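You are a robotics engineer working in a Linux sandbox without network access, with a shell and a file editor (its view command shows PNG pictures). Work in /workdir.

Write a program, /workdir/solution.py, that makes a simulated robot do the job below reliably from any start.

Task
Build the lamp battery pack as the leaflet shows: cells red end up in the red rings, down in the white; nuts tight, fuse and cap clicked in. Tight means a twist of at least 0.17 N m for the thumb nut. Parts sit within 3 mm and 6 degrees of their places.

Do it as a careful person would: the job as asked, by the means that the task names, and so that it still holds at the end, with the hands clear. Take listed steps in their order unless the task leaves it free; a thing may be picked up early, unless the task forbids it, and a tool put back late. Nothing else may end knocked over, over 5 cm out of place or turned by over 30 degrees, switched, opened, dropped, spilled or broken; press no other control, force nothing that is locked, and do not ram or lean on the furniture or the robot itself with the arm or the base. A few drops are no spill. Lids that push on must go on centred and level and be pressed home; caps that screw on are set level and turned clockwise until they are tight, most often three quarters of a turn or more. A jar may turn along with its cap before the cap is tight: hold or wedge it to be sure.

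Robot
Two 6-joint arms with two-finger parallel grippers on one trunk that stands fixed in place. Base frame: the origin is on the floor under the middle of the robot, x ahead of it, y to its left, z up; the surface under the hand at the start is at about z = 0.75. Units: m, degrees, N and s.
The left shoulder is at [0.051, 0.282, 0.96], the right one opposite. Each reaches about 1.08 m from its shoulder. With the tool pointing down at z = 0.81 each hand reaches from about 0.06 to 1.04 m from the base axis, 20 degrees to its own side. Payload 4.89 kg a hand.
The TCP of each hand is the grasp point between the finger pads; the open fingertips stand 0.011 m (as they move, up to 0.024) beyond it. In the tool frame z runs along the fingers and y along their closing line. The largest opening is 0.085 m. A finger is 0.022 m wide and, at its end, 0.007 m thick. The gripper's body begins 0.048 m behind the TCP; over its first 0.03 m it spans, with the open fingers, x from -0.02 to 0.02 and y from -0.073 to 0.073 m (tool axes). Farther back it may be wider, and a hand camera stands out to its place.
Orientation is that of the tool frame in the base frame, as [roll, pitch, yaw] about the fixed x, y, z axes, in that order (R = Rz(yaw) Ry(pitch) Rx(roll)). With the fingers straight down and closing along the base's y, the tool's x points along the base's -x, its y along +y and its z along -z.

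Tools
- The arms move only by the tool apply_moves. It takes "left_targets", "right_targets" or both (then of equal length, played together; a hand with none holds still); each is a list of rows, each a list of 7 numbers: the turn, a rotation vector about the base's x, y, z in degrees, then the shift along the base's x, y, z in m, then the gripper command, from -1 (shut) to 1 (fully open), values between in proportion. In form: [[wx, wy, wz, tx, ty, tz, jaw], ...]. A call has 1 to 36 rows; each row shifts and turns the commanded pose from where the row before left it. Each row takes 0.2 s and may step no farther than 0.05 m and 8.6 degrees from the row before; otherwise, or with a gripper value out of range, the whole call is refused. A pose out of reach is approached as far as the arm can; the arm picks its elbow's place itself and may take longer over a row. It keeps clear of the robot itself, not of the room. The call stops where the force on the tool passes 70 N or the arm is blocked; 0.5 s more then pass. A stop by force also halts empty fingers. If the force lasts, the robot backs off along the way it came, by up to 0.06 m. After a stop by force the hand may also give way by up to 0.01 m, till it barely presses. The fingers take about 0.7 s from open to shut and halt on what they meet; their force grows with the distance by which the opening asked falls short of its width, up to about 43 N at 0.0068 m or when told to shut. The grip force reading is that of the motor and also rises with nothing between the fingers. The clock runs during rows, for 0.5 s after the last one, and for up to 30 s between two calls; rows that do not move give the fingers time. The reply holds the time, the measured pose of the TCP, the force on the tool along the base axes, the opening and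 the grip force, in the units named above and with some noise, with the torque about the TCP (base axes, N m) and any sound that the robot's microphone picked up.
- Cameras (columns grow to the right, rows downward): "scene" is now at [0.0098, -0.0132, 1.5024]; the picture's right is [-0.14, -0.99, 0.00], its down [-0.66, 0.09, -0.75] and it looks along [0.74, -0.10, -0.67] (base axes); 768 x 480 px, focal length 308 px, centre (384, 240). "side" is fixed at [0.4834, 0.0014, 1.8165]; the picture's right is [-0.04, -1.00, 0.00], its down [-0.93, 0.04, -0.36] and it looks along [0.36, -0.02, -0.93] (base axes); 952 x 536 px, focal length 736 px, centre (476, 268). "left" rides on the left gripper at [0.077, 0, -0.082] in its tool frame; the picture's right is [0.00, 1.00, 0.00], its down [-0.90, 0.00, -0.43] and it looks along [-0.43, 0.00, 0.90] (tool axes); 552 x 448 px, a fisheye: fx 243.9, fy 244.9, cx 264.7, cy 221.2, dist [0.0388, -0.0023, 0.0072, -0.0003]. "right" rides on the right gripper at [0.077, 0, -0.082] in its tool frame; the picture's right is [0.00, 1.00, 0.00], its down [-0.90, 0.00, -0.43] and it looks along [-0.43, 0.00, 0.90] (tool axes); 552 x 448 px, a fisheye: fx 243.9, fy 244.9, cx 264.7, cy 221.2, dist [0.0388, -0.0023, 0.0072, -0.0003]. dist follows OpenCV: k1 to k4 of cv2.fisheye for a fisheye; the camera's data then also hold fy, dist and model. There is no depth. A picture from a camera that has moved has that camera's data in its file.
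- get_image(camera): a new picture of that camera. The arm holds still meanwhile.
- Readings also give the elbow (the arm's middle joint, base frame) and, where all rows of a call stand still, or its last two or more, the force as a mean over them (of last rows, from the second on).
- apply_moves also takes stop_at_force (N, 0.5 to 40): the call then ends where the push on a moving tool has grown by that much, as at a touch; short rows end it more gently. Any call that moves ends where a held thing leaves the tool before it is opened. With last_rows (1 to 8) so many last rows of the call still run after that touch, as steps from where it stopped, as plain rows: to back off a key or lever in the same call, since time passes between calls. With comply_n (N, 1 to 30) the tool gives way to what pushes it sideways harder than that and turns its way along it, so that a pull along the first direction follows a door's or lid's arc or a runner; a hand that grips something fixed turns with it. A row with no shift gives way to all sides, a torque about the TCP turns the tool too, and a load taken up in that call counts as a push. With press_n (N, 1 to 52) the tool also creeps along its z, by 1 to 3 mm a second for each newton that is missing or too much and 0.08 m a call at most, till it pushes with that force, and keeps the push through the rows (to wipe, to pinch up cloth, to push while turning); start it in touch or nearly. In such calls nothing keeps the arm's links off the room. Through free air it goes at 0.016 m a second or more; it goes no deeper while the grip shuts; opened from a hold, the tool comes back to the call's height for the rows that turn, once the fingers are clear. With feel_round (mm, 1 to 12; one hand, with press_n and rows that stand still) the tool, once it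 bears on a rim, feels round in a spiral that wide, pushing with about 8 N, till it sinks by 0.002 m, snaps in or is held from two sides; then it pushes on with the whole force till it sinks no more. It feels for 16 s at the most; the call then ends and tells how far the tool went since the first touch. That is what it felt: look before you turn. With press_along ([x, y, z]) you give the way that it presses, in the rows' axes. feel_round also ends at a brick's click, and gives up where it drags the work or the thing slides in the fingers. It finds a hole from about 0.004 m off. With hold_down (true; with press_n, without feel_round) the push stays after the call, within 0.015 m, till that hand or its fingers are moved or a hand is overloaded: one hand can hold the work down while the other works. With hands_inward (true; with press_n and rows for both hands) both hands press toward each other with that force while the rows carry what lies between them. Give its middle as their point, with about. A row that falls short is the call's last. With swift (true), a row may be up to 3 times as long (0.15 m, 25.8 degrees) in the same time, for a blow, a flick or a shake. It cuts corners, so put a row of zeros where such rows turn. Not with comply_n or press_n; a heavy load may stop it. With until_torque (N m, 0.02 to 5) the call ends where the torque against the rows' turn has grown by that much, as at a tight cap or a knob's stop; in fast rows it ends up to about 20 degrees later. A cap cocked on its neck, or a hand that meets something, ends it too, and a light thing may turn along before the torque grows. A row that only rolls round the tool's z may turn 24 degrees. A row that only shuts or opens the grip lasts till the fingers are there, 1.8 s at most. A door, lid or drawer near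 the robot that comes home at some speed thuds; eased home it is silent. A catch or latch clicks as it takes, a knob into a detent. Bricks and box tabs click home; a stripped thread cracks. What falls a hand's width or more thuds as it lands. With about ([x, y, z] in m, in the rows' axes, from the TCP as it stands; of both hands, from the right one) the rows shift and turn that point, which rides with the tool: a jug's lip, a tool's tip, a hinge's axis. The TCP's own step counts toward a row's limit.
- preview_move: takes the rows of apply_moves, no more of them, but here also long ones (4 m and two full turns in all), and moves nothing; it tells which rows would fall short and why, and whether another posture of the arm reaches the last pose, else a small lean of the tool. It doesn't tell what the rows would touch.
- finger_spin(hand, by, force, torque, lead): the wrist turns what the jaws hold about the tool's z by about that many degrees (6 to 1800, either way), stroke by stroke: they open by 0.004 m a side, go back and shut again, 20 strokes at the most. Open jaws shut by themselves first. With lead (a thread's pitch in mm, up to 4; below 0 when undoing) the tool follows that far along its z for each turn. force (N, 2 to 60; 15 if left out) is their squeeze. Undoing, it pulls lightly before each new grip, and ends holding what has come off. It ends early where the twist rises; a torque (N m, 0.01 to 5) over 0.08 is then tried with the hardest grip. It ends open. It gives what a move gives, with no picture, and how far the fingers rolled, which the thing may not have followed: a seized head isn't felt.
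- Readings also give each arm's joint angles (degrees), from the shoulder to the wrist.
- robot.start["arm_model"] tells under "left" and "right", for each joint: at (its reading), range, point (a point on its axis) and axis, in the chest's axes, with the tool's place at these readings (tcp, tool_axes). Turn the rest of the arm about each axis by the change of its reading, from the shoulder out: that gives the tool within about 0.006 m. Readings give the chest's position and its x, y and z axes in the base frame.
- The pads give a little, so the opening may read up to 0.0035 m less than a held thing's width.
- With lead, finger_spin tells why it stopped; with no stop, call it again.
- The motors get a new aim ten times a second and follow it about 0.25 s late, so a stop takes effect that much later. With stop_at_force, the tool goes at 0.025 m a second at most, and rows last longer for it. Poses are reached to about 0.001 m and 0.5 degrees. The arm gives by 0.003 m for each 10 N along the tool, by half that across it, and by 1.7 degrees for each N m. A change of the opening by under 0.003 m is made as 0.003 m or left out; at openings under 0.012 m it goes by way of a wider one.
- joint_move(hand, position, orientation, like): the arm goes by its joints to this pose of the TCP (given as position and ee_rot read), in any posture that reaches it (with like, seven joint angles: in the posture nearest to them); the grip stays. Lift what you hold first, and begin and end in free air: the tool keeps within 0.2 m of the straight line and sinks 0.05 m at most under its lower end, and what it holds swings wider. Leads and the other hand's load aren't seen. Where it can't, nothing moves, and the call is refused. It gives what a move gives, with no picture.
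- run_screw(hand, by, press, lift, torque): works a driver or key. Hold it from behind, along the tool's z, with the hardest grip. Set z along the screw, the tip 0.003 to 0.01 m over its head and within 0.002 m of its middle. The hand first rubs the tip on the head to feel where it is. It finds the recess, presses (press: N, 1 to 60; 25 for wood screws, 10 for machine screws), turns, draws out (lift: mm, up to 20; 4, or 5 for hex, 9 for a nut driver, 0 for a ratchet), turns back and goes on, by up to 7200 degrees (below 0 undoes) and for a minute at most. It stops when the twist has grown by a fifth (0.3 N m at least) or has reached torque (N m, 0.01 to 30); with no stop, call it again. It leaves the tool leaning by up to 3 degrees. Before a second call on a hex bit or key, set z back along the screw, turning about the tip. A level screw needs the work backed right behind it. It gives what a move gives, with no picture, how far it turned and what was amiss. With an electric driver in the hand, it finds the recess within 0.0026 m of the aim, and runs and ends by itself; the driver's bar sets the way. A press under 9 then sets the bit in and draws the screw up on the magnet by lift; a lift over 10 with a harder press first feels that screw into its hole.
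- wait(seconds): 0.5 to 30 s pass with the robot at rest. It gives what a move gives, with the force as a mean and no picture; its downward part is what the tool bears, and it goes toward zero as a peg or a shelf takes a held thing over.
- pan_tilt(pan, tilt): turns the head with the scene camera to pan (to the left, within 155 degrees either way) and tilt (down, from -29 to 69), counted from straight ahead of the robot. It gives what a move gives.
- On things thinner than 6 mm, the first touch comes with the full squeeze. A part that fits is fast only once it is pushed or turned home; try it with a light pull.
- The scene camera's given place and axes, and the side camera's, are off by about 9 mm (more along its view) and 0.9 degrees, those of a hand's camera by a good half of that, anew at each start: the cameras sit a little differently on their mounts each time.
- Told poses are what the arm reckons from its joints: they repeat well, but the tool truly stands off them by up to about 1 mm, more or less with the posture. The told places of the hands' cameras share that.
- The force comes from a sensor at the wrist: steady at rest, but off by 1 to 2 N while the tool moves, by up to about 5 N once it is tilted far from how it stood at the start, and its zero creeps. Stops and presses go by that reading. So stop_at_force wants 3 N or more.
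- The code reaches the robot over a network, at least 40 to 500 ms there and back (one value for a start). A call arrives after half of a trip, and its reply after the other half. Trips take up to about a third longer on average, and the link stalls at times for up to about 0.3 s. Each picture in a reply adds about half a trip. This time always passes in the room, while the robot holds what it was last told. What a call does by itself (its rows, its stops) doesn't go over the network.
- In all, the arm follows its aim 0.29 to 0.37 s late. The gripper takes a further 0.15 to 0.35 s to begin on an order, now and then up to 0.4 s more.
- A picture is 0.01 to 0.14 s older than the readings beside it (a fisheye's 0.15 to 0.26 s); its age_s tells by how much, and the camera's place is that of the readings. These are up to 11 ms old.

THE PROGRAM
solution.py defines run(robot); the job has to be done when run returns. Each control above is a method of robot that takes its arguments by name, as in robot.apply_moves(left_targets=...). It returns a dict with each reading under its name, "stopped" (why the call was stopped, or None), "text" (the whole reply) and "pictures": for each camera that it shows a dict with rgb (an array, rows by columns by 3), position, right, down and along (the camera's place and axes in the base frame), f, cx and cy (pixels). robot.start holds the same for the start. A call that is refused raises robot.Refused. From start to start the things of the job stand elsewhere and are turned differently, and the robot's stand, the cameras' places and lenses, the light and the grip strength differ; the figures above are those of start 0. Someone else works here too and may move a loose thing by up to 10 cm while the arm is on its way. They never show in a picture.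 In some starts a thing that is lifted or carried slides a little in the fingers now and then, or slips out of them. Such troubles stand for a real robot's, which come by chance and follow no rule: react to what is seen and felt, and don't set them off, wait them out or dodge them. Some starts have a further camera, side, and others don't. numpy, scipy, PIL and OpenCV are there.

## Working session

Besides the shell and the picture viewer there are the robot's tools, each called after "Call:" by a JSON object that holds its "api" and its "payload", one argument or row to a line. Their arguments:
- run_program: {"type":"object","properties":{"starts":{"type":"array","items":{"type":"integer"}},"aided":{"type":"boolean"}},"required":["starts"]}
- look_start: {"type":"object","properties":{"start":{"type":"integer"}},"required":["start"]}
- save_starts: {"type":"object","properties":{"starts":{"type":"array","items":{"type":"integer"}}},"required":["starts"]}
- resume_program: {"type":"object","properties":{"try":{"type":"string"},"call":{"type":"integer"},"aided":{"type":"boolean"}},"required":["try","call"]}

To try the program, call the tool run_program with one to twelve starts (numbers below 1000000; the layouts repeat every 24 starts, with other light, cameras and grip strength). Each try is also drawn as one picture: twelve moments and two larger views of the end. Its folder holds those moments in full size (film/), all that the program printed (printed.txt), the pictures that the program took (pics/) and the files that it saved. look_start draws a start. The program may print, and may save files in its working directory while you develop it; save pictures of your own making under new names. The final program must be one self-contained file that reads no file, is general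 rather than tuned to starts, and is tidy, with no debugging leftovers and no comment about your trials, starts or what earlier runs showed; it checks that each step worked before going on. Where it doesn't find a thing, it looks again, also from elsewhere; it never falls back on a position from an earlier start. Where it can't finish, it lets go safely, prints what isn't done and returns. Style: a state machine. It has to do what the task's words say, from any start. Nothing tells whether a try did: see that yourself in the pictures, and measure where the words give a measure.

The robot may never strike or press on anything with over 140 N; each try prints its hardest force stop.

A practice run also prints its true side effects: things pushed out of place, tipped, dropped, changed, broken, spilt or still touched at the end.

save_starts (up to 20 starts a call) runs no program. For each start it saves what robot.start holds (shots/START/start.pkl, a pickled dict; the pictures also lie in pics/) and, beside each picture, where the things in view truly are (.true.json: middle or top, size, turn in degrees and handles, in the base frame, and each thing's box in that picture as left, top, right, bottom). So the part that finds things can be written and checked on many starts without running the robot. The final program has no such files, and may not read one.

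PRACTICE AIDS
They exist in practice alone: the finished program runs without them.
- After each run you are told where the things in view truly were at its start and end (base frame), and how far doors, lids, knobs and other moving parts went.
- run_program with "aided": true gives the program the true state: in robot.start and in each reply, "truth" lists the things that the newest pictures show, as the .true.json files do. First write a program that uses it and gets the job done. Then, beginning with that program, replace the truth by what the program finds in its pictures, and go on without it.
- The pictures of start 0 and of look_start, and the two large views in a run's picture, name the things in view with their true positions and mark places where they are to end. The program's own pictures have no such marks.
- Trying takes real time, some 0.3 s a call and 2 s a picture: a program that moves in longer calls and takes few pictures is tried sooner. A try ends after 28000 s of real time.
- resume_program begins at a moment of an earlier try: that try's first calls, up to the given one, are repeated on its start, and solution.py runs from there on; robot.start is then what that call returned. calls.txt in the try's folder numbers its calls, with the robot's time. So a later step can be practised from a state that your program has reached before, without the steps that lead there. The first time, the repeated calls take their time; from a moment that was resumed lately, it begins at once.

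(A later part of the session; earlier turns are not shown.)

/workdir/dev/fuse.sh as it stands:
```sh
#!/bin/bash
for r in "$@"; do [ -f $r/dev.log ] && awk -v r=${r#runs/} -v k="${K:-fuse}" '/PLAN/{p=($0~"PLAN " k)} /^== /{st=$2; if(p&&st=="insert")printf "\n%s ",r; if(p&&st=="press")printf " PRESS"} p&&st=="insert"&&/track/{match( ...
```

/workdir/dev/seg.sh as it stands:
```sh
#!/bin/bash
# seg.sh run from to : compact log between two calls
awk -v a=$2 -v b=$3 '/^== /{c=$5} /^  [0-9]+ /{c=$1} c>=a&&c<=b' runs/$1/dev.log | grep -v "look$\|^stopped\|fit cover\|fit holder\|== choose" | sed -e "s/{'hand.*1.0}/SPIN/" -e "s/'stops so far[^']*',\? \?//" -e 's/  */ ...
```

```bash
cd /workdir && K="socket" dev/fuse.sh runs/018_* | cut -c1-100; dev/seg.sh 018_start31 585 600 | head -24; dev/seg.sh 018_start31 631 675 | grep -v "^ [0-9]* r[0-9]* \[" | head -40 | cut -c1-120; cd dev; export OMP_NUM_THREADS=1 OPENBLAS_NUM_THREADS=1; ls ../runs/018_start31 | grep "^v0[56]" | tr '\n' ' '
```

```text
018_start33 [ 0.1 -0.5 2. ] T6.8 T6.8 T7.4 T6.9 T3.1 p2.9 p2.1*
018_start38 [-0.2 -0.7 0.4] T2.6 p1.2*
018_start40 [ 0.1 -0. 1.7] T7.1 T6.7 T6.9 T7.5 T7.7 T3.3 p2.0*
018_start41 [-1.5 -0.2 2.2] T8.8 T8.2 T9.4 T9.0 T8.3 T4.3 p4.0 p1.4*
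018_start42 [-0.7 -0.1 2.3] T3.7 p3.3 p-0.4*
018_start43 [-0.3 0.3 2.8] T7.7 T4.1 p3.8 p2.4*
018_start44 [-0.6 -0.9 1.2] T3.0 p2.8 p1.6*
018_start45 [ 0.3 -1. 0.7] T2.6 p2.3 p0.3*
018_start46 [-0.6 0.1 2.6] T3.2
 missing 
 PLAN thumb nut left [-51.7 -41.5 -11.7] -> [1.2 60.7 77.9] seat cost 2.5 tilts [15, 15] camera 165 hold [5.2 0. -19.3]
== approach
 586 r21 [-56.7 -42.5 52.3] F [-0.5 -0.2 1. ] w33.6 
 fit thumb nut met 0.39 [-50.5 -41.2 -13.1] mv [1.2 0.3 -1.4] [0. 0. 0.] err [1.5 0.8 -1.1] tt 0 yaw -9.0
 fit thumb nut met 0.40 [-50.3 -41.3 -13.5] mv [1.4 0.3 -1.7] [3. 2.1 0. ] err [1.7 0.7 -1.5] tt 0 yaw -9.0
 fit thumb nut met 0.41 [-49.7 -41.3 -14.4] mv [0.6 -0. -0.9] [-0. 1.2 0.1] err [2.3 0.7 -2.4] tt 0 yaw -9.0
== search
 588 r36 [-394.9 504.6 315.1] F [0.3 0.4 1.5] w34.0 
 589 r6 [-438.9 509.7 292.2] F [-0.6 0.5 1. ] w33.6 
 590 r36 [-50.7 -41.1 164.5] F [-0.8 -0.1 -0.3] w84.8 
 591 r2 [-50.7 -41.1 164.6] F [-0.8 0.2 0.2] w84.8 
 593 r14 [-60.8 -72.5 160.7] F [-0.4 -0.7 0. ] w84.8 
 595 r14 [-50.4 -41.3 164. ] F [-0.6 -0.4 -0.2] w84.8 
 597 r14 [-81.5 -31.3 160.9] F [-1.1 0.4 -0.2] w84.8 
 599 r14 [-51. -41.3 164.8] F [-0.4 0.3 -0.1] w84.8 
 missing 
 PLAN thumb nut right [-54.7 -378.7 -20.5] -> [2.1 -59.3 77.9] seat cost 2.4 tilts [0, 0] camera -165 hold [0. 0. -19.]
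== approach
 fit thumb nut met 0.59 [0.9 -59. 71.9] mv [-0.4 0.3 -0.1] [0.2 -0.7 -0. ] err [-0.1 0. -0.1] tt 0 yaw 123.0
 PLAN thumb nut left [-52.4 -41.4 -9.3] -> [1. 60.8 78. ] seat cost 3.1 tilts [48, 23] camera -120 hold [3.2 0. 19.6]
== approach
 fit thumb nut met 0.31 [-50.2 -41.5 -11.1] mv [2.2 -0.1 -1.8] [-0. -0. -3.7] err [1.8 0.5 0.9] tt 0 yaw -9.0
 fit thumb nut met 0.35 [-57.5 -41.1 -9.6] mv [-5.1 0.3 -0.3] [2.8 15.3 5.1] err [-5.5 0.9 2.4] tt 0 yaw -9.0
 fit thumb nut met 0.38 [-58.7 -41. -7.8] mv [-1.3 0.1 1.7] [-0.3 -7.7 -1. ] err [-6.7 1. 4.2] tt 0 yaw -9.0
== search
 missing 
 PLAN thumb nut left [-54.1 -41.5 -9.8] -> [1. 60.8 78. ] seat cost 3.5 tilts [45, 45] camera -105 hold [-10.3 0. -16.7]
== approach
 fit thumb nut met 0.34 [-51.5 -40.8 -10.3] mv [2.6 0.7 -0.5] [-0. -0. 0.4] err [0.5 1.2 1.7] tt 0 yaw -9.0
 fit thumb nut met 0.40 [-51.2 -41. -10.8] mv [2.9 0.4 -1. ] [-1.2 -15.6 -2.2] err [0.8 1. 1.2] tt 0 yaw -9.0
 fit thumb nut met 0.37 [-47.6 -41.5 -13.2] mv [3.6 -0.5 -2.4] [0.5 1. -1.5] err [4.4 0.5 -1.2] tt 0 yaw -9.0
== search
 missing 
 PLAN thumb nut left [-51.5 -41.5 -10.4] -> [-240. 49.5 -26.2] rest cost 6.2 tilts [40, 0] camera 120 hold [-21.5 0. -1.
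== approach
 fit thumb nut met 0.34 [-49.9 -41.7 -13.7] mv [1.6 -0.2 -3.3] [2.7 18.4 -0.2] err [2.1 0.3 -1.7] tt 0 yaw -9.0
 fit thumb nut met 0.43 [-48.6 -41.3 -14.7] mv [1.3 0.5 -1. ] [-0.5 17. 8.1] err [3.4 0.7 -2.7] tt 0 yaw -9.0
 fit thumb nut met 0.41 [-48.1 -41.2 -14.9] mv [0.5 0. -0.2] [-0. -0. 0.2] err [3.9 0.8 -2.9] tt 0 yaw -9.0
 PLAN thumb nut left [-48.6 -41.3 -14.7] -> [1. 60.8 78. ] seat cost 7.2 tilts [40, 53] camera -105 hold [15.4 0. 19.4]
== approach
 fit thumb nut met 0.45 [-46.1 -41.1 -15.5] mv [2.5 0.1 -0.8] [0. -0. 2.] err [5.9 0.9 -3.5] tt 0 yaw -9.0
 fit thumb nut met 0.43 [-48.8 -41.2 -15.9] mv [-0.2 0.1 -1.2] [0. -11.2 1.9] err [3.2 0.8 -3.9] tt 0 yaw -9.0
 fit thumb nut met 0.53 [-43.9 -41.2 -17.5] mv [4.9 -0. -1.6] [0.6 -7.4 -1. ] err [8.1 0.8 -5.5] tt 0 yaw -9.0
 fit thumb nut met 0.49 [-43.9 -41.2 -17.6] mv [0. 0.1 -0.1] [-0.2 0. 0.4] err [8.1 0.8 -5.6] tt 0 yaw -9.0
!! SETBACK no way to fit a thumb nut
== recover
!! SETBACK no way to fit a thumb nut
== recover
!! SETBACK no way to fit a thumb nut
== recover
!! SETBACK no way to fit a thumb nut
== recover
!! SETBACK no way to fit a thumb nut
== recover
!! SETBACK no way to fit a thumb nut
== recover
!! SETBACK no way to fit a thumb nut
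== recover
v0501.pkl v0509.pkl v0512.pkl v0514.pkl v0517.pkl v0520.pkl v0522.pkl v0525.pkl v0529.pkl v0531.pkl v0534.pkl v0539.pkl v0542.pkl v0544.pkl v0547.pkl v0551.pkl v0553.pkl v0556.pkl v0561.pkl v0565.pkl v0567.pkl v0570.pkl v0573.pkl v0577.pkl v0579.pkl v0581.pkl v0583.pkl v0585.pkl v0587.pkl v0592.pkl v0594.pkl v0596.pkl v0598.pkl v0600.pkl v0602.pkl v0604.pkl v0606.pkl v0609.pkl v0611.pkl v0614.pkl v0619.pkl v0621.pkl v0631.pkl v0636.pkl v0640.pkl v0642.pkl v0644.pkl v0646.pkl v0648.pkl v0653.pkl v0658.pkl v0660.pkl v0662.pkl v0664.pkl v0666.pkl v0671.pkl v0673.pkl 
```

```bash
cd /workdir && wc -l src/*.py dev/tail.py && cat src/70_job.py
```

```text
   198 src/10_geometry.py
   160 src/20_kit.py
    95 src/30_arm.py
   125 src/40_camera.py
   194 src/45_vision.py
   164 src/47_find.py
   222 src/50_hand.py
   242 src/60_plan.py
   530 src/70_job.py
    93 dev/tail.py
  2023 total
# --------------------------------------------------------------------------- the job

# Viewpoints for the left hand, mirrored for the right: x, y of the point looked at; yaw, tilt, distance.
FIRST_LOOKS = [(0.68, 0.1), (0.74, -0.05), (0.62, 0.25)]
HOLDER_TOUR = [(0, 0, 0, 0, 0.16), (0, 0, 50, 0, 0.12), (0, 0, 110, 0, 0.12), (0, 0, 90, -30, 0.14),
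               (0, 0, -45, 25, 0.14), (0, 0, -80, 0, 0.12), (0, 0, -150, 0, 0.12)]
TABLE_TOUR = [(-0.17, 0.1, -40, 0, 0.2), (-0.17, 0.34, 30, 0, 0.2), (0, 0.4, 80, 5, 0.2), (0.04, 0.36, -70, 0, 0.2),
              (0.17, 0.3, 10, 30, 0.2), (0.06, 0.22, 0, 10, 0.2), (0.2, 0.12, -20, 35, 0.2)]
UNKNOWN_THINGS = box((-434, 170), 1220, (TABLE_LEVEL / MM, TALLEST / MM))
ANY_LEAFLET = box(20, 1220, (0, 302)).moved(pose((0.185, 0, TABLE_LEVEL), turn(EY, 30)))
# Spots at which a hole is tried, in millimetres: along the pads and across them.
PECKS = [(0, 0), (1, 0), (-1, 0), (0, 0.8), (0, -0.8), (2, 0), (-2, 0), (0, 0), (1.2, 1), (-1.2, -1), (1.2, -1), (-1.2, 1)]
NUT_TORQUE, NUT_PITCH = 0.3, 1.0
MOST_SETBACKS, MOST_ROUNDS, MOST_SEARCHES = 10, 30, 3   # for each part


class Job:
    """The state machine. Each state is a method that returns the next state."""

    def __init__(self, robot):
        self.link = Link(robot)
        self.hands = [Hand(self.link, side) for side in SIDES]
        self.uncalibrated = list(self.hands)
        self.steps = leaflet_steps()
        self.seats = [seat for step in self.steps for seat in step]
        self.holder = Part(HOLDER, pose())
        self.backdrop = [ANY_LEAFLET]
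        self.loose, self.views = [], []
        self.hand = self.hands[0]   # the hand at work
        self.transfer = None
        self.seat = None            # the seat that is worked on; None on the way to a resting place
        self.last_seen = None       # where a missing part was last known to be
        self.inspected = False
        self.setbacks = self.rounds = self.searches = self.progress = 0

    def run(self):
        state = self.calibrate
        while state:
            try:
                state = state()
            except Setback as setback:
                print(f"Setback in {state.__name__}: {setback}")
                self.setbacks += 1
                state = self.recover if self.setbacks <= MOST_SETBACKS else self.finish

    # ---- what is known

    @property
    def pack(self):
        return [self.holder] + [seat.part for seat in self.seats if seat.part]

    @property
    def missing(self):
        known = [part.kind for part in self.loose + self.pack]
        return [kind for kind in KINDS for _ in range(kind.count - known.count(kind))]

    @property
    def least_met(self):
        """The share of a part's outline that one picture has to show; less once the part has often been looked for."""
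        return 0.25 if self.rounds < 5 else 0.12

    def obstacles(self, *but):
        parts = [part for part in self.pack + self.loose if part not in but]
        return FIXTURES + self.backdrop + [solid for part in parts for solid in part.solids()]

    def planner(self, *ignored):
        trouble = self.setbacks + self.rounds // 5
        return Planner(self.hands, lambda part: self.obstacles(part, *ignored), min(1.5, 0.5 * trouble), trouble)

    def in_seat(self, seat, height=0.0):
        """A part as it would stand in a seat, or some way above it."""
        return Part(seat.kind, shifted(self.holder.T @ seat.home, height * EZ))

    def in_place(self, seat, views):
        """How much of a fitted part's outline the pictures show where it belongs."""
        leeway = 0 if seat.fast else seat.engaged / 2
        seen = Part(seat.kind, seat.part.T)
        met = fit(seen, views, self.obstacles(seat.part), (1, 1, 1 + leeway / MM), 1.5, (3, 2))
        return met if mismatch(seen.T, seat.part.T)[0] < 3 * MM + leeway else 0.0

    def assign(self, seat, part, fast):
        """Books a loose part as being in a seat."""
        self.loose = [other for other in self.loose if other is not part]
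        seat.part, seat.fast = part, fast
        part.T = self.in_seat(seat, 0 if fast else seat.engaged / 2).nearest(part.T)

    def goal_pose(self, height):
        """The tool's pose that holds the load at some height above its seat or its resting place."""
        goal = self.transfer.goal
        goal = self.in_seat(self.seat, height).nearest(goal) if self.seat else shifted(goal, height * EZ)
        return goal @ inverse(self.hand.grip)

    @property
    def height(self):
        """How far the load is above its seat or its resting place."""
        return self.hand.T[2, 3] - self.goal_pose(0)[2, 3]

    def lose(self, part):
        self.loose = [other for other in self.loose if other is not part]
        for seat in self.seats:
            seat.part = None if seat.part is part else seat.part
        self.last_seen = part.position

    def cross_check(self, views):
        """Strikes out the loose parts that these pictures show to be gone."""
        for part in self.loose:
            others = self.obstacles(part)
            near = [v for v in views if np.linalg.norm(v.eye - part.position) < 0.3 and v.sees(part.skin(), others).mean() > 0.5]
            if len(near) > 1 and max(evidence(part, [view], others)[1] for view in near) < 0.15:
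                self.lose(part)

    def locate_pack(self, view):
        """Measures the pack, which has some play in its rails, by the cover or by the holder, if one is in full sight."""
        anchor = [self.holder, *(part for part in self.pack + [self.hand.load] if part and part.kind.wide)][-1]
        if anchor.kind is not PLATE and anchor is not self.hand.load:
            seen = Part(anchor.kind, inverse(self.holder.T) @ anchor.T)
            fit(seen, [view], self.obstacles(anchor), (1.2, 1.2, 0.4), (0.05, 0.05, 0.8), (4, 2))
            change = seen.T @ inverse(anchor.T)
            for part in self.pack:
                part.T = change @ part.T

    def locate_load(self, view):
        """Measures how the held part lies in the fingers."""
        hand, part = self.hand, self.hand.load
        expected = Part(part.kind, hand.T @ hand.settled)
        part.T = track(expected, view, self.obstacles(part), hand.T[:3, 1])
        hand.grip = inverse(hand.T) @ part.T
        if mismatch(part.T, expected.T)[0] > 1.5 * MM:
            hand.settled = hand.grip

    # ---- moves that several states share

    def park(self, hand):
        T = inverse(hand.jig) @ pose((0.4, 0.5 * hand.sign, 1.08), tool_rotation(0))
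        if mismatch(hand.T, T)[0] > 0.03:
            hand.travel(T, self.obstacles())

    def take_turn(self, hand):
        """Makes a hand the one at work, and takes the other out of its way."""
        self.hand = hand
        for other in self.hands:
            if other is not hand:
                self.park(other)

    def tour(self, hand, stops):
        """Pictures from some viewpoints, of which those out of reach are left out."""
        self.take_turn(hand)
        views = []
        for x, y, yaw, tilt, distance in stops:
            point = np.array([x, y * hand.sign, BOARD_LEVEL if x or y else 0])
            T = hand.viewpoint(point, yaw * hand.sign, tilt, distance, self.obstacles() + [UNKNOWN_THINGS])
            if T is not None:
                if hand.T[2, 3] < 0.11:
                    hand.travel(shifted(hand.T, (0.13 - hand.T[2, 3]) * (EZ + 0.3 * hand.homeward(hand.T[:3, 3]))), self.obstacles())
                hand.travel(T, self.obstacles() + [UNKNOWN_THINGS], FULL_OPENING)
                views.append(hand.look())
        return views

    def align(self, height):
        """Measures the load and the pack in one picture, and brings the load over its seat."""
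        hand, seat = self.hand, self.seat
        view = hand.look()
        self.locate_load(view)
        self.locate_pack(view)
        if hand.room(self.goal_pose(seat.engaged - MM), hand.opening, self.obstacles(hand.load)) < -2 * MM:
            raise Setback(f"the {seat.kind.name} can't be fitted as it now lies in the fingers")
        hand.home_in(self.goal_pose(height))

    def feel(self, spread):
        """Lowers a wide part over the studs, feeling round where they meet it; tells whether it is home."""
        hand, before = self.hand, np.inf
        hand.lower(self.goal_pose(-3 * MM), 1.5 * MM)
        while self.seat.engaged <= self.height < before - 2 * MM:
            before = self.height
            hand.push_down(10, feel_round=round(2 * spread))
            hand.check_load()
        return self.height < self.seat.engaged

    def peck(self, spread):
        """Lowers a small part at one spot after another until it goes into its hole; tells whether it is in."""
        hand, seat, rim = self.hand, self.seat, None
        for along, across in PECKS:
            offset = turn(EZ, heading(hand.T[:3, 1])) @ (across, along, 0) * spread * MM
            if rim is not None:
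                hand.go([shifted(hand.T, 3 * MM * EZ), shifted(self.goal_pose(self.height + 3 * MM), offset)])
            deep = shifted(self.goal_pose(seat.short - 3 * MM), offset)
            hand.lower(deep, 1.5 * MM)
            rim = max(rim or 0, self.height)
            if seat.kind in SNAPPING and self.height < max(seat.engaged, rim - 1.6 * MM):
                hand.press_home()
                hand.check_load()
                return self.link.clicked or self.height < seat.engaged / 2
            if self.height < seat.engaged:
                if self.height > seat.short + 3 * MM:   # it rubs on its way in
                    hand.lower(deep, 1.5 * MM)
                return True
        return False

    def come_above(self, tool_sets, width):
        """Brings a hand above one of the tool poses, from the earliest set that a hand can reach, and returns that pose."""
        for tools, hand in itertools.product(tool_sets, sorted(self.hands, key=lambda hand: hand is not self.hand)):
            k = stance(hand, tools, width, self.obstacles(self.seat.part), 0.03)[1]
            if k is not None:
                self.take_turn(hand)
                hand.travel(shifted(tools[k], 0.03 * EZ), self.obstacles(), opening_for(width))
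                before = self.in_seat(self.seat).position
                self.locate_pack(hand.look())
                return shifted(tools[k], self.in_seat(self.seat).position - before)
        raise Setback(f"no hand reaches the {self.seat.kind.name}")

    # ---- the states

    def calibrate(self):
        """Finds the holder with a hand's camera, calibrates the camera on it and looks over that side of the table."""
        hand = self.uncalibrated[0]
        self.take_turn(hand)
        for x, y in FIRST_LOOKS:
            T = inverse(hand.jig) @ pose((x, y * hand.sign, 0.98), tool_rotation(0, 10))
            hand.travel(T, self.obstacles() + [UNKNOWN_THINGS], FULL_OPENING)
            views = [hand.look()]
            if find_holder(views[0]):
                break
        else:
            raise Setback("the holder is not in sight")
        for stops in (HOLDER_TOUR, TABLE_TOUR):
            views += self.tour(hand, [(x, y, yaw + 12 * self.setbacks, *rest) for x, y, yaw, *rest in stops])
            if not calibrate(hand, views):
                raise Setback(f"the {hand.side} camera's pictures of the holder disagree")
        self.views += views
        self.uncalibrated.remove(hand)
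        return self.calibrate if self.uncalibrated else self.survey

    def survey(self):
        """Finds the leaflet and all the loose parts in pictures of the whole table."""
        views, self.views, self.loose = self.views, [], []
        if self.backdrop[0] is ANY_LEAFLET and (leaflet := find_leaflet(views, FIXTURES + self.holder.solids())):
            self.backdrop = leaflet.solids()
        self.loose = discover(self.missing, views, self.obstacles())
        return self.choose

    def search(self):
        """Looks for missing parts: first about the place where one was last seen, then everywhere."""
        if self.last_seen is None:
            self.searches += 1
            shift, self.views = 0.04 * (self.searches - 2), []
            for hand in self.hands:
                stops = [(x + shift, y + shift, yaw + 20 * self.searches, *rest) for x, y, yaw, *rest in TABLE_TOUR]
                self.views += self.tour(hand, HOLDER_TOUR[::3] + stops)
            return self.survey
        spot, self.last_seen = self.last_seen, None
        hand = min(self.hands, key=lambda hand: np.linalg.norm(hand.shoulder - spot))
        outward, tilt = heading(-hand.homeward(spot)) * hand.sign, 30 * ramp(spot[0], -0.05, 0.2)
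        views = self.tour(hand, [(spot[0], spot[1] * hand.sign + 1e-6, outward + yaw, tilt + more, 0.19)
                                 for yaw, more in ((-100, -tilt), (-45, 10), (0, 0), (45, 10), (100, -tilt))])
        self.cross_check(views)
        self.last_seen = None
        region = np.clip([spot - (0.16, 0.16, 1), spot + (0.16, 0.16, 1)], *WHOLE_TABLE)
        self.loose += discover(self.missing, views, self.obstacles(), region)
        return self.choose

    def choose(self):
        """Decides what comes next in the leaflet's first unfinished step."""
        done = sum(seat.done for seat in self.seats)
        if done > self.progress:
            self.progress, self.setbacks, self.rounds = done, 0, 0
        self.rounds += 1
        seats = next(filter(None, ([seat for seat in step if not seat.done] for step in self.steps)), None)
        if seats is None or self.rounds > MOST_ROUNDS:
            return self.finish
        if not self.missing:
            self.searches = 0
        elif self.searches < MOST_SEARCHES:
            return self.search
        kind = seats[0].kind
        if kind is PLATE and not self.inspected:
            return self.inspect
        parts = sorted((part for part in self.loose if part.kind is kind), key=lambda part: np.linalg.norm(part.position))
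        for self.seat in seats:
            if self.seat.part:
                return self.tighten if kind is NUT else self.press
            for part in parts:   # one that was in doubt may have been found in its seat after all
                distance, angle = mismatch(part.T, self.in_seat(self.seat).nearest(part.T))
                if distance < min(self.seat.engaged, 8 * MM) and angle < 12:
                    self.assign(self.seat, part, kind not in (*SNAPPING, NUT))
                    return self.choose
        if not parts:
            print(f"No {kind.name} was found.")
            return self.finish
        parts = [part for part in parts if (np.abs(part.position[:2]) < HOLDER.main.half[:2]).all()] or parts
        homes = [self.in_seat(seat, seat.short) for seat in seats]
        self.transfer = self.plan(parts, Site([T for home in homes for T in home.equivalents()], seats[0].rim, seats[0].rise - seats[0].short))
        self.seat = next((seat for seat, home in zip(seats, homes) if mismatch(home.T, self.transfer.goal)[0] < MM), None)
        self.transfer.part.T = self.transfer.start
        return self.approach

    def plan(self, parts, goal):
        """A transfer that brings one of the parts to the goal, or nearer to it, or clears the way for that."""
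        planner = self.planner()
        for upset in range(3):   # the parts that need the least turning over come first
            batch = [part for part in parts if round(1 - part.axis @ goal.poses[0][:3, 2]) == upset]
            for way, part in itertools.product((planner.direct, planner.roundabout), batch):
                if transfer := way(part, goal):
                    return transfer
        for part in parts:
            if part.kind is CIRCUIT and abs(part.axis[2]) < 0.05 and (transfer := planner.over_edge(part, goal)):
                return transfer

            def nearness(other):
                return clearance(np.array([part.position, goal.poses[0][:3, 3]]), other.solids(), 1) - other.kind.radius

            for other in sorted((other for other in self.loose if other is not part), key=nearness)[:3]:
                without = self.planner(other)
                if (without.direct(part, goal) or without.roundabout(part, goal)) and (transfer := planner.aside(other)):
                    return transfer
            if transfer := planner.into_the_open(part):
                return transfer
        raise Setback(f"no way to fit a {parts[0].kind.name}")

    def approach(self):
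        """Measures the part from two sides, ending right above it."""
        transfer = self.transfer
        hand, part, solids = transfer.hand, transfer.part, self.obstacles()
        self.take_turn(hand)
        hover = shifted(part.T @ transfer.hold, HOVER * EZ)
        rolled = (shifted(hover, up * EZ) @ pose(rotation=turn(EZ, sign * roll))
                  for roll in (85, 60, 40) for up in (0.01, 0.03) for sign in (1, -1))
        views = []
        for T in [*itertools.islice((T for T in rolled if hand.room(T, transfer.opening, solids) > 0.012), 1), hover]:
            hand.travel(T, solids, transfer.opening)
            views.append(hand.look())
        self.cross_check(views)
        others = self.obstacles(part)
        if refit(part, views, others, 3) < 1.6 * self.least_met or fit(Part(part.kind, part.T), views[-1:], others, 1, 1) < self.least_met:
            self.lose(part)
        distance, angle = mismatch(part.T, transfer.start)
        if self.missing and self.searches < MOST_SEARCHES or part not in self.loose or distance > 4 * MM or angle > 6:
            return self.choose   # things are not where they were
        self.views = views
        return self.drag if transfer.drags else self.grasp

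    def drag(self):
        """Slides a part that can't be pinched where it lies to a better place, and has it looked for there."""
        transfer, hand, part = self.transfer, self.hand, self.transfer.part
        top, depth = part.T @ transfer.hold, np.ptp(part.skin()[:, 2]) / 2 + 4 * MM
        hand.home_in(shifted(top, HOVER * EZ))
        if hand.lower(shifted(top, -depth * EZ), 2 * MM, 3) < depth + 4 * MM:
            end = transfer.goal @ transfer.hold
            hand.follow(between(hand.T, shifted(end, (hand.T - end)[2, 3] * EZ), 2 * MM), press_n=4, press_along=DOWN)
            part.T = transfer.goal
        hand.rise(0.04)
        self.lose(part)
        return self.choose

    def grasp(self):
        """Lowers the fingers round the part, looks once more, shuts them and lifts it clear."""
        transfer, hand, part = self.transfer, self.hand, self.transfer.part
        hand.home_in(shifted(part.T @ transfer.hold, HOVER * EZ))
        left = hand.lower(part.T @ transfer.hold)
        if left > 3 * MM:
            self.lose(part)
            raise Setback(f"the fingers met something on their way down to the {part.kind.name}")
        view = hand.look()
        if fit(Part(part.kind, part.T), [view], self.obstacles(part), 1, 1) < self.least_met:
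            self.lose(part)
            raise Setback(f"the {part.kind.name} is not between the fingers")
        fit(part, self.views + [view], self.obstacles(part), 1, (0.3, 0.3, 1) if part.lean < 2 else 2, (3, 2))
        target = part.T @ transfer.hold
        hand.home_in(shifted(target, max(0, hand.T[2, 3] - target[2, 3]) * EZ) if left > MM else target)
        if np.ptp(part.skin()[:, 2]) < 8 * MM:   # a flat thing is taken with the fingertips on the ground
            hand.lower(shifted(target, -2.5 * MM * EZ), MM, 3)

        hand.set_opening(0)
        if abs(hand.opening - transfer.width) > min(2 * MM + 0.04 * transfer.width, 0.7 * transfer.width):
            hand.set_opening(transfer.opening)
            self.lose(part)
            raise Setback(f"the fingers missed the {part.kind.name}")
        hand.load, hand.pinched = part, hand.opening
        hand.grip = hand.settled = squared(inverse(hand.T) @ part.T, transfer.hold)
        hand.rise(0.035)
        return self.carry

    def carry(self):
        """Takes the load to a place above its goal."""
        self.locate_load(self.hand.look())
        self.hand.travel(self.goal_pose(self.seat.rise if self.seat else 0.02), self.obstacles(self.hand.load))
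        return self.insert if self.seat else self.set_down

    def set_down(self):
        """Lowers the load onto its resting place until the table bears it."""
        self.locate_load(self.hand.look())
        self.hand.home_in(self.goal_pose(10 * MM))
        self.hand.lower(self.goal_pose(-5 * MM), 1.2 * MM, 3.5)
        return self.release

    def insert(self):
        """Brings the load into its seat, and presses a snapping part home."""
        hand, seat = self.hand, self.seat
        self.link.sounds = ""
        enter = self.feel if seat.kind.wide else self.peck
        for spread in (1, 1.5, 2):
            self.align(seat.rise)
            if hand.lower(self.goal_pose(seat.lead + 6 * MM)) < 2 * MM:
                self.align(seat.lead + 4 * MM)
                if enter(spread):
                    return self.release
            hand.rise(seat.rise - self.height)
        raise Setback(f"the {seat.kind.name} does not go into its seat")

    def release(self):
        """Opens the fingers and draws them off upwards."""
        hand, part, seat = self.hand, self.hand.load, self.seat
        hand.load = None
        hand.set_opening(self.transfer.opening)
        if seat:
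            self.assign(seat, part, self.link.clicked if part.kind in SNAPPING else part.kind is not NUT)
            self.inspected = False
        hand.rise(0.03)
        return self.verify if seat else self.choose

    def verify(self):
        """Checks in a picture that the part is in its seat."""
        view = self.hand.look()
        self.locate_pack(view)
        return self.choose if self.in_place(self.seat, [view]) > 0.3 else self.inspect

    def inspect(self):
        """Looks from three sides at the fitted parts that no later one hides."""
        views = self.tour(self.hand, HOLDER_TOUR[::3])
        self.locate_pack(views[0])
        self.inspected = True
        for seat in reversed([seat for seat in self.seats if seat.part]):
            if self.in_place(seat, views) < 0.4:
                self.lose(seat.part)
            if seat.kind.wide:
                break
        return self.choose

    def press(self):
        """Presses the fuse or the cap with shut fingertips until it clicks."""
        seat = self.seat
        top = self.in_seat(seat).position + seat.kind.skin[:, 2].max() * EZ
        T = self.come_above(([pose(top + aside * R[:, 0] - fingertip_reach(0) * R[:, 2], R)
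                              for R in (tool_rotation(yaw, tilt) for yaw in range(0, 360, 30))]
                             for tilt in (0, 8, 16) for aside in (0, 6 * MM, -6 * MM)), 0.0)
        self.link.sounds = ""
        self.hand.home_in(shifted(T, 0.015 * EZ))
        self.hand.lower(shifted(T, -3 * MM * EZ), 2 * MM)
        self.hand.press_home()
        self.assign(seat, seat.part, self.link.clicked or abs(self.hand.T[2, 3] - T[2, 3]) < 2 * MM)
        self.hand.rise(0.035)
        return self.verify

    def tighten(self):
        """Spins a nut down its stud until it is tight. That may ease the other nut, which is then tried again."""
        seat, width = self.seat, 2 * NUT.main.half[0]
        tcp = self.in_seat(seat).position + (fingertip_reach(width) - 2 * MM) * EZ
        T = self.come_above([[pose(tcp, tool_rotation(yaw)) for yaw in range(0, 360, 30)]], width)
        hand, rolled = self.hand, 0.0
        hand.home_in(shifted(T, 0.025 * EZ))
        if hand.lower(T) < 3 * MM:
            for _ in range(6):
                reply = self.link.call("finger_spin", hand=hand.side, by=1800, torque=NUT_TORQUE, lead=NUT_PITCH)
                rolled += float(reply.get("fingers rolled", 400))
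                hand.asked = opening_for(width)
                if reply["stopped"]:
                    self.assign(seat, seat.part, "torque asked for" in reply["stopped"])
                    break
                hand.home_in(shifted(hand.T, (T - hand.T)[2, 3] * EZ))
        hand.set_opening(opening_for(width))
        hand.rise(0.03)
        if not seat.fast:
            self.lose(seat.part)
            raise Setback("the thumb nut does not get tight")
        for other in self.seats:
            if other.kind is NUT and other is not seat and rolled > 360:
                other.fast = False
        return self.verify

    def recover(self):
        """Takes stock after a setback: a part that has fallen is looked for, one that is still held is put down."""
        hand = self.hand
        if self.uncalibrated:
            return self.calibrate
        if hand.load is not None:
            hand.follow([], rest=3)
            if not hand.emptied:
                return self.stow
            self.lose(hand.load)
            hand.load = None
        if hand.room(hand.T, hand.opening, self.obstacles()) < 5 * MM or hand.T[2, 3] < 0.04:
            hand.rise(0.04)
        return self.choose

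    def stow(self):
        """Carries a load that can't be fitted as it is held to a resting place, or back to where it was taken."""
        transfer, hand, part, planner = self.transfer, self.hand, self.hand.load, self.planner()
        hand.rise(0.03)
        transfer.goal, self.seat = transfer.start, None
        for rest in planner.resting_places(part):
            poses = [T for T in planner.widened(part, rest).poses if angle_between((T @ inverse(hand.grip))[:3, 2], -EZ) < STEEPEST_TILT]
            k = stance(hand, [shifted(T, 2 * MM * EZ) @ inverse(hand.grip) for T in poses], transfer.width, self.obstacles(part))[1]
            if k is not None:
                transfer.goal = poses[k]
                break
        return self.carry

    def finish(self):
        """Lets go of what is still held, takes the hands clear and reports."""
        for hand in sorted(self.hands, key=lambda hand: hand is not self.hand):
            try:
                if hand.load is not None:
                    hand.load = None
                    hand.lower(shifted(hand.T, (TABLE_LEVEL - hand.T[2, 3]) * EZ))
                    hand.set_opening(opening_for(hand.pinched))
                    hand.rise(0.05)
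                self.park(hand)
            except Setback as setback:
                print(f"The {hand.side} hand stays where it is: {setback}")
        undone = [seat.kind.name for seat in self.seats if not seat.done]
        print("Not done: " + ", ".join(undone) if undone else "The pack is complete.")


def squared(grip, hold):
    """A part's pose in the tool's frame once the shutting pads have centred and squared its handle."""
    grip = pose(grip[:3, 3], swing(grip[:3, :3] @ hold[:3, 1], EY) @ grip[:3, :3])
    return shifted(grip, -transform(grip, hold[:3, 3])[1] * EY)


def run(robot):
    Job(robot).run()
```

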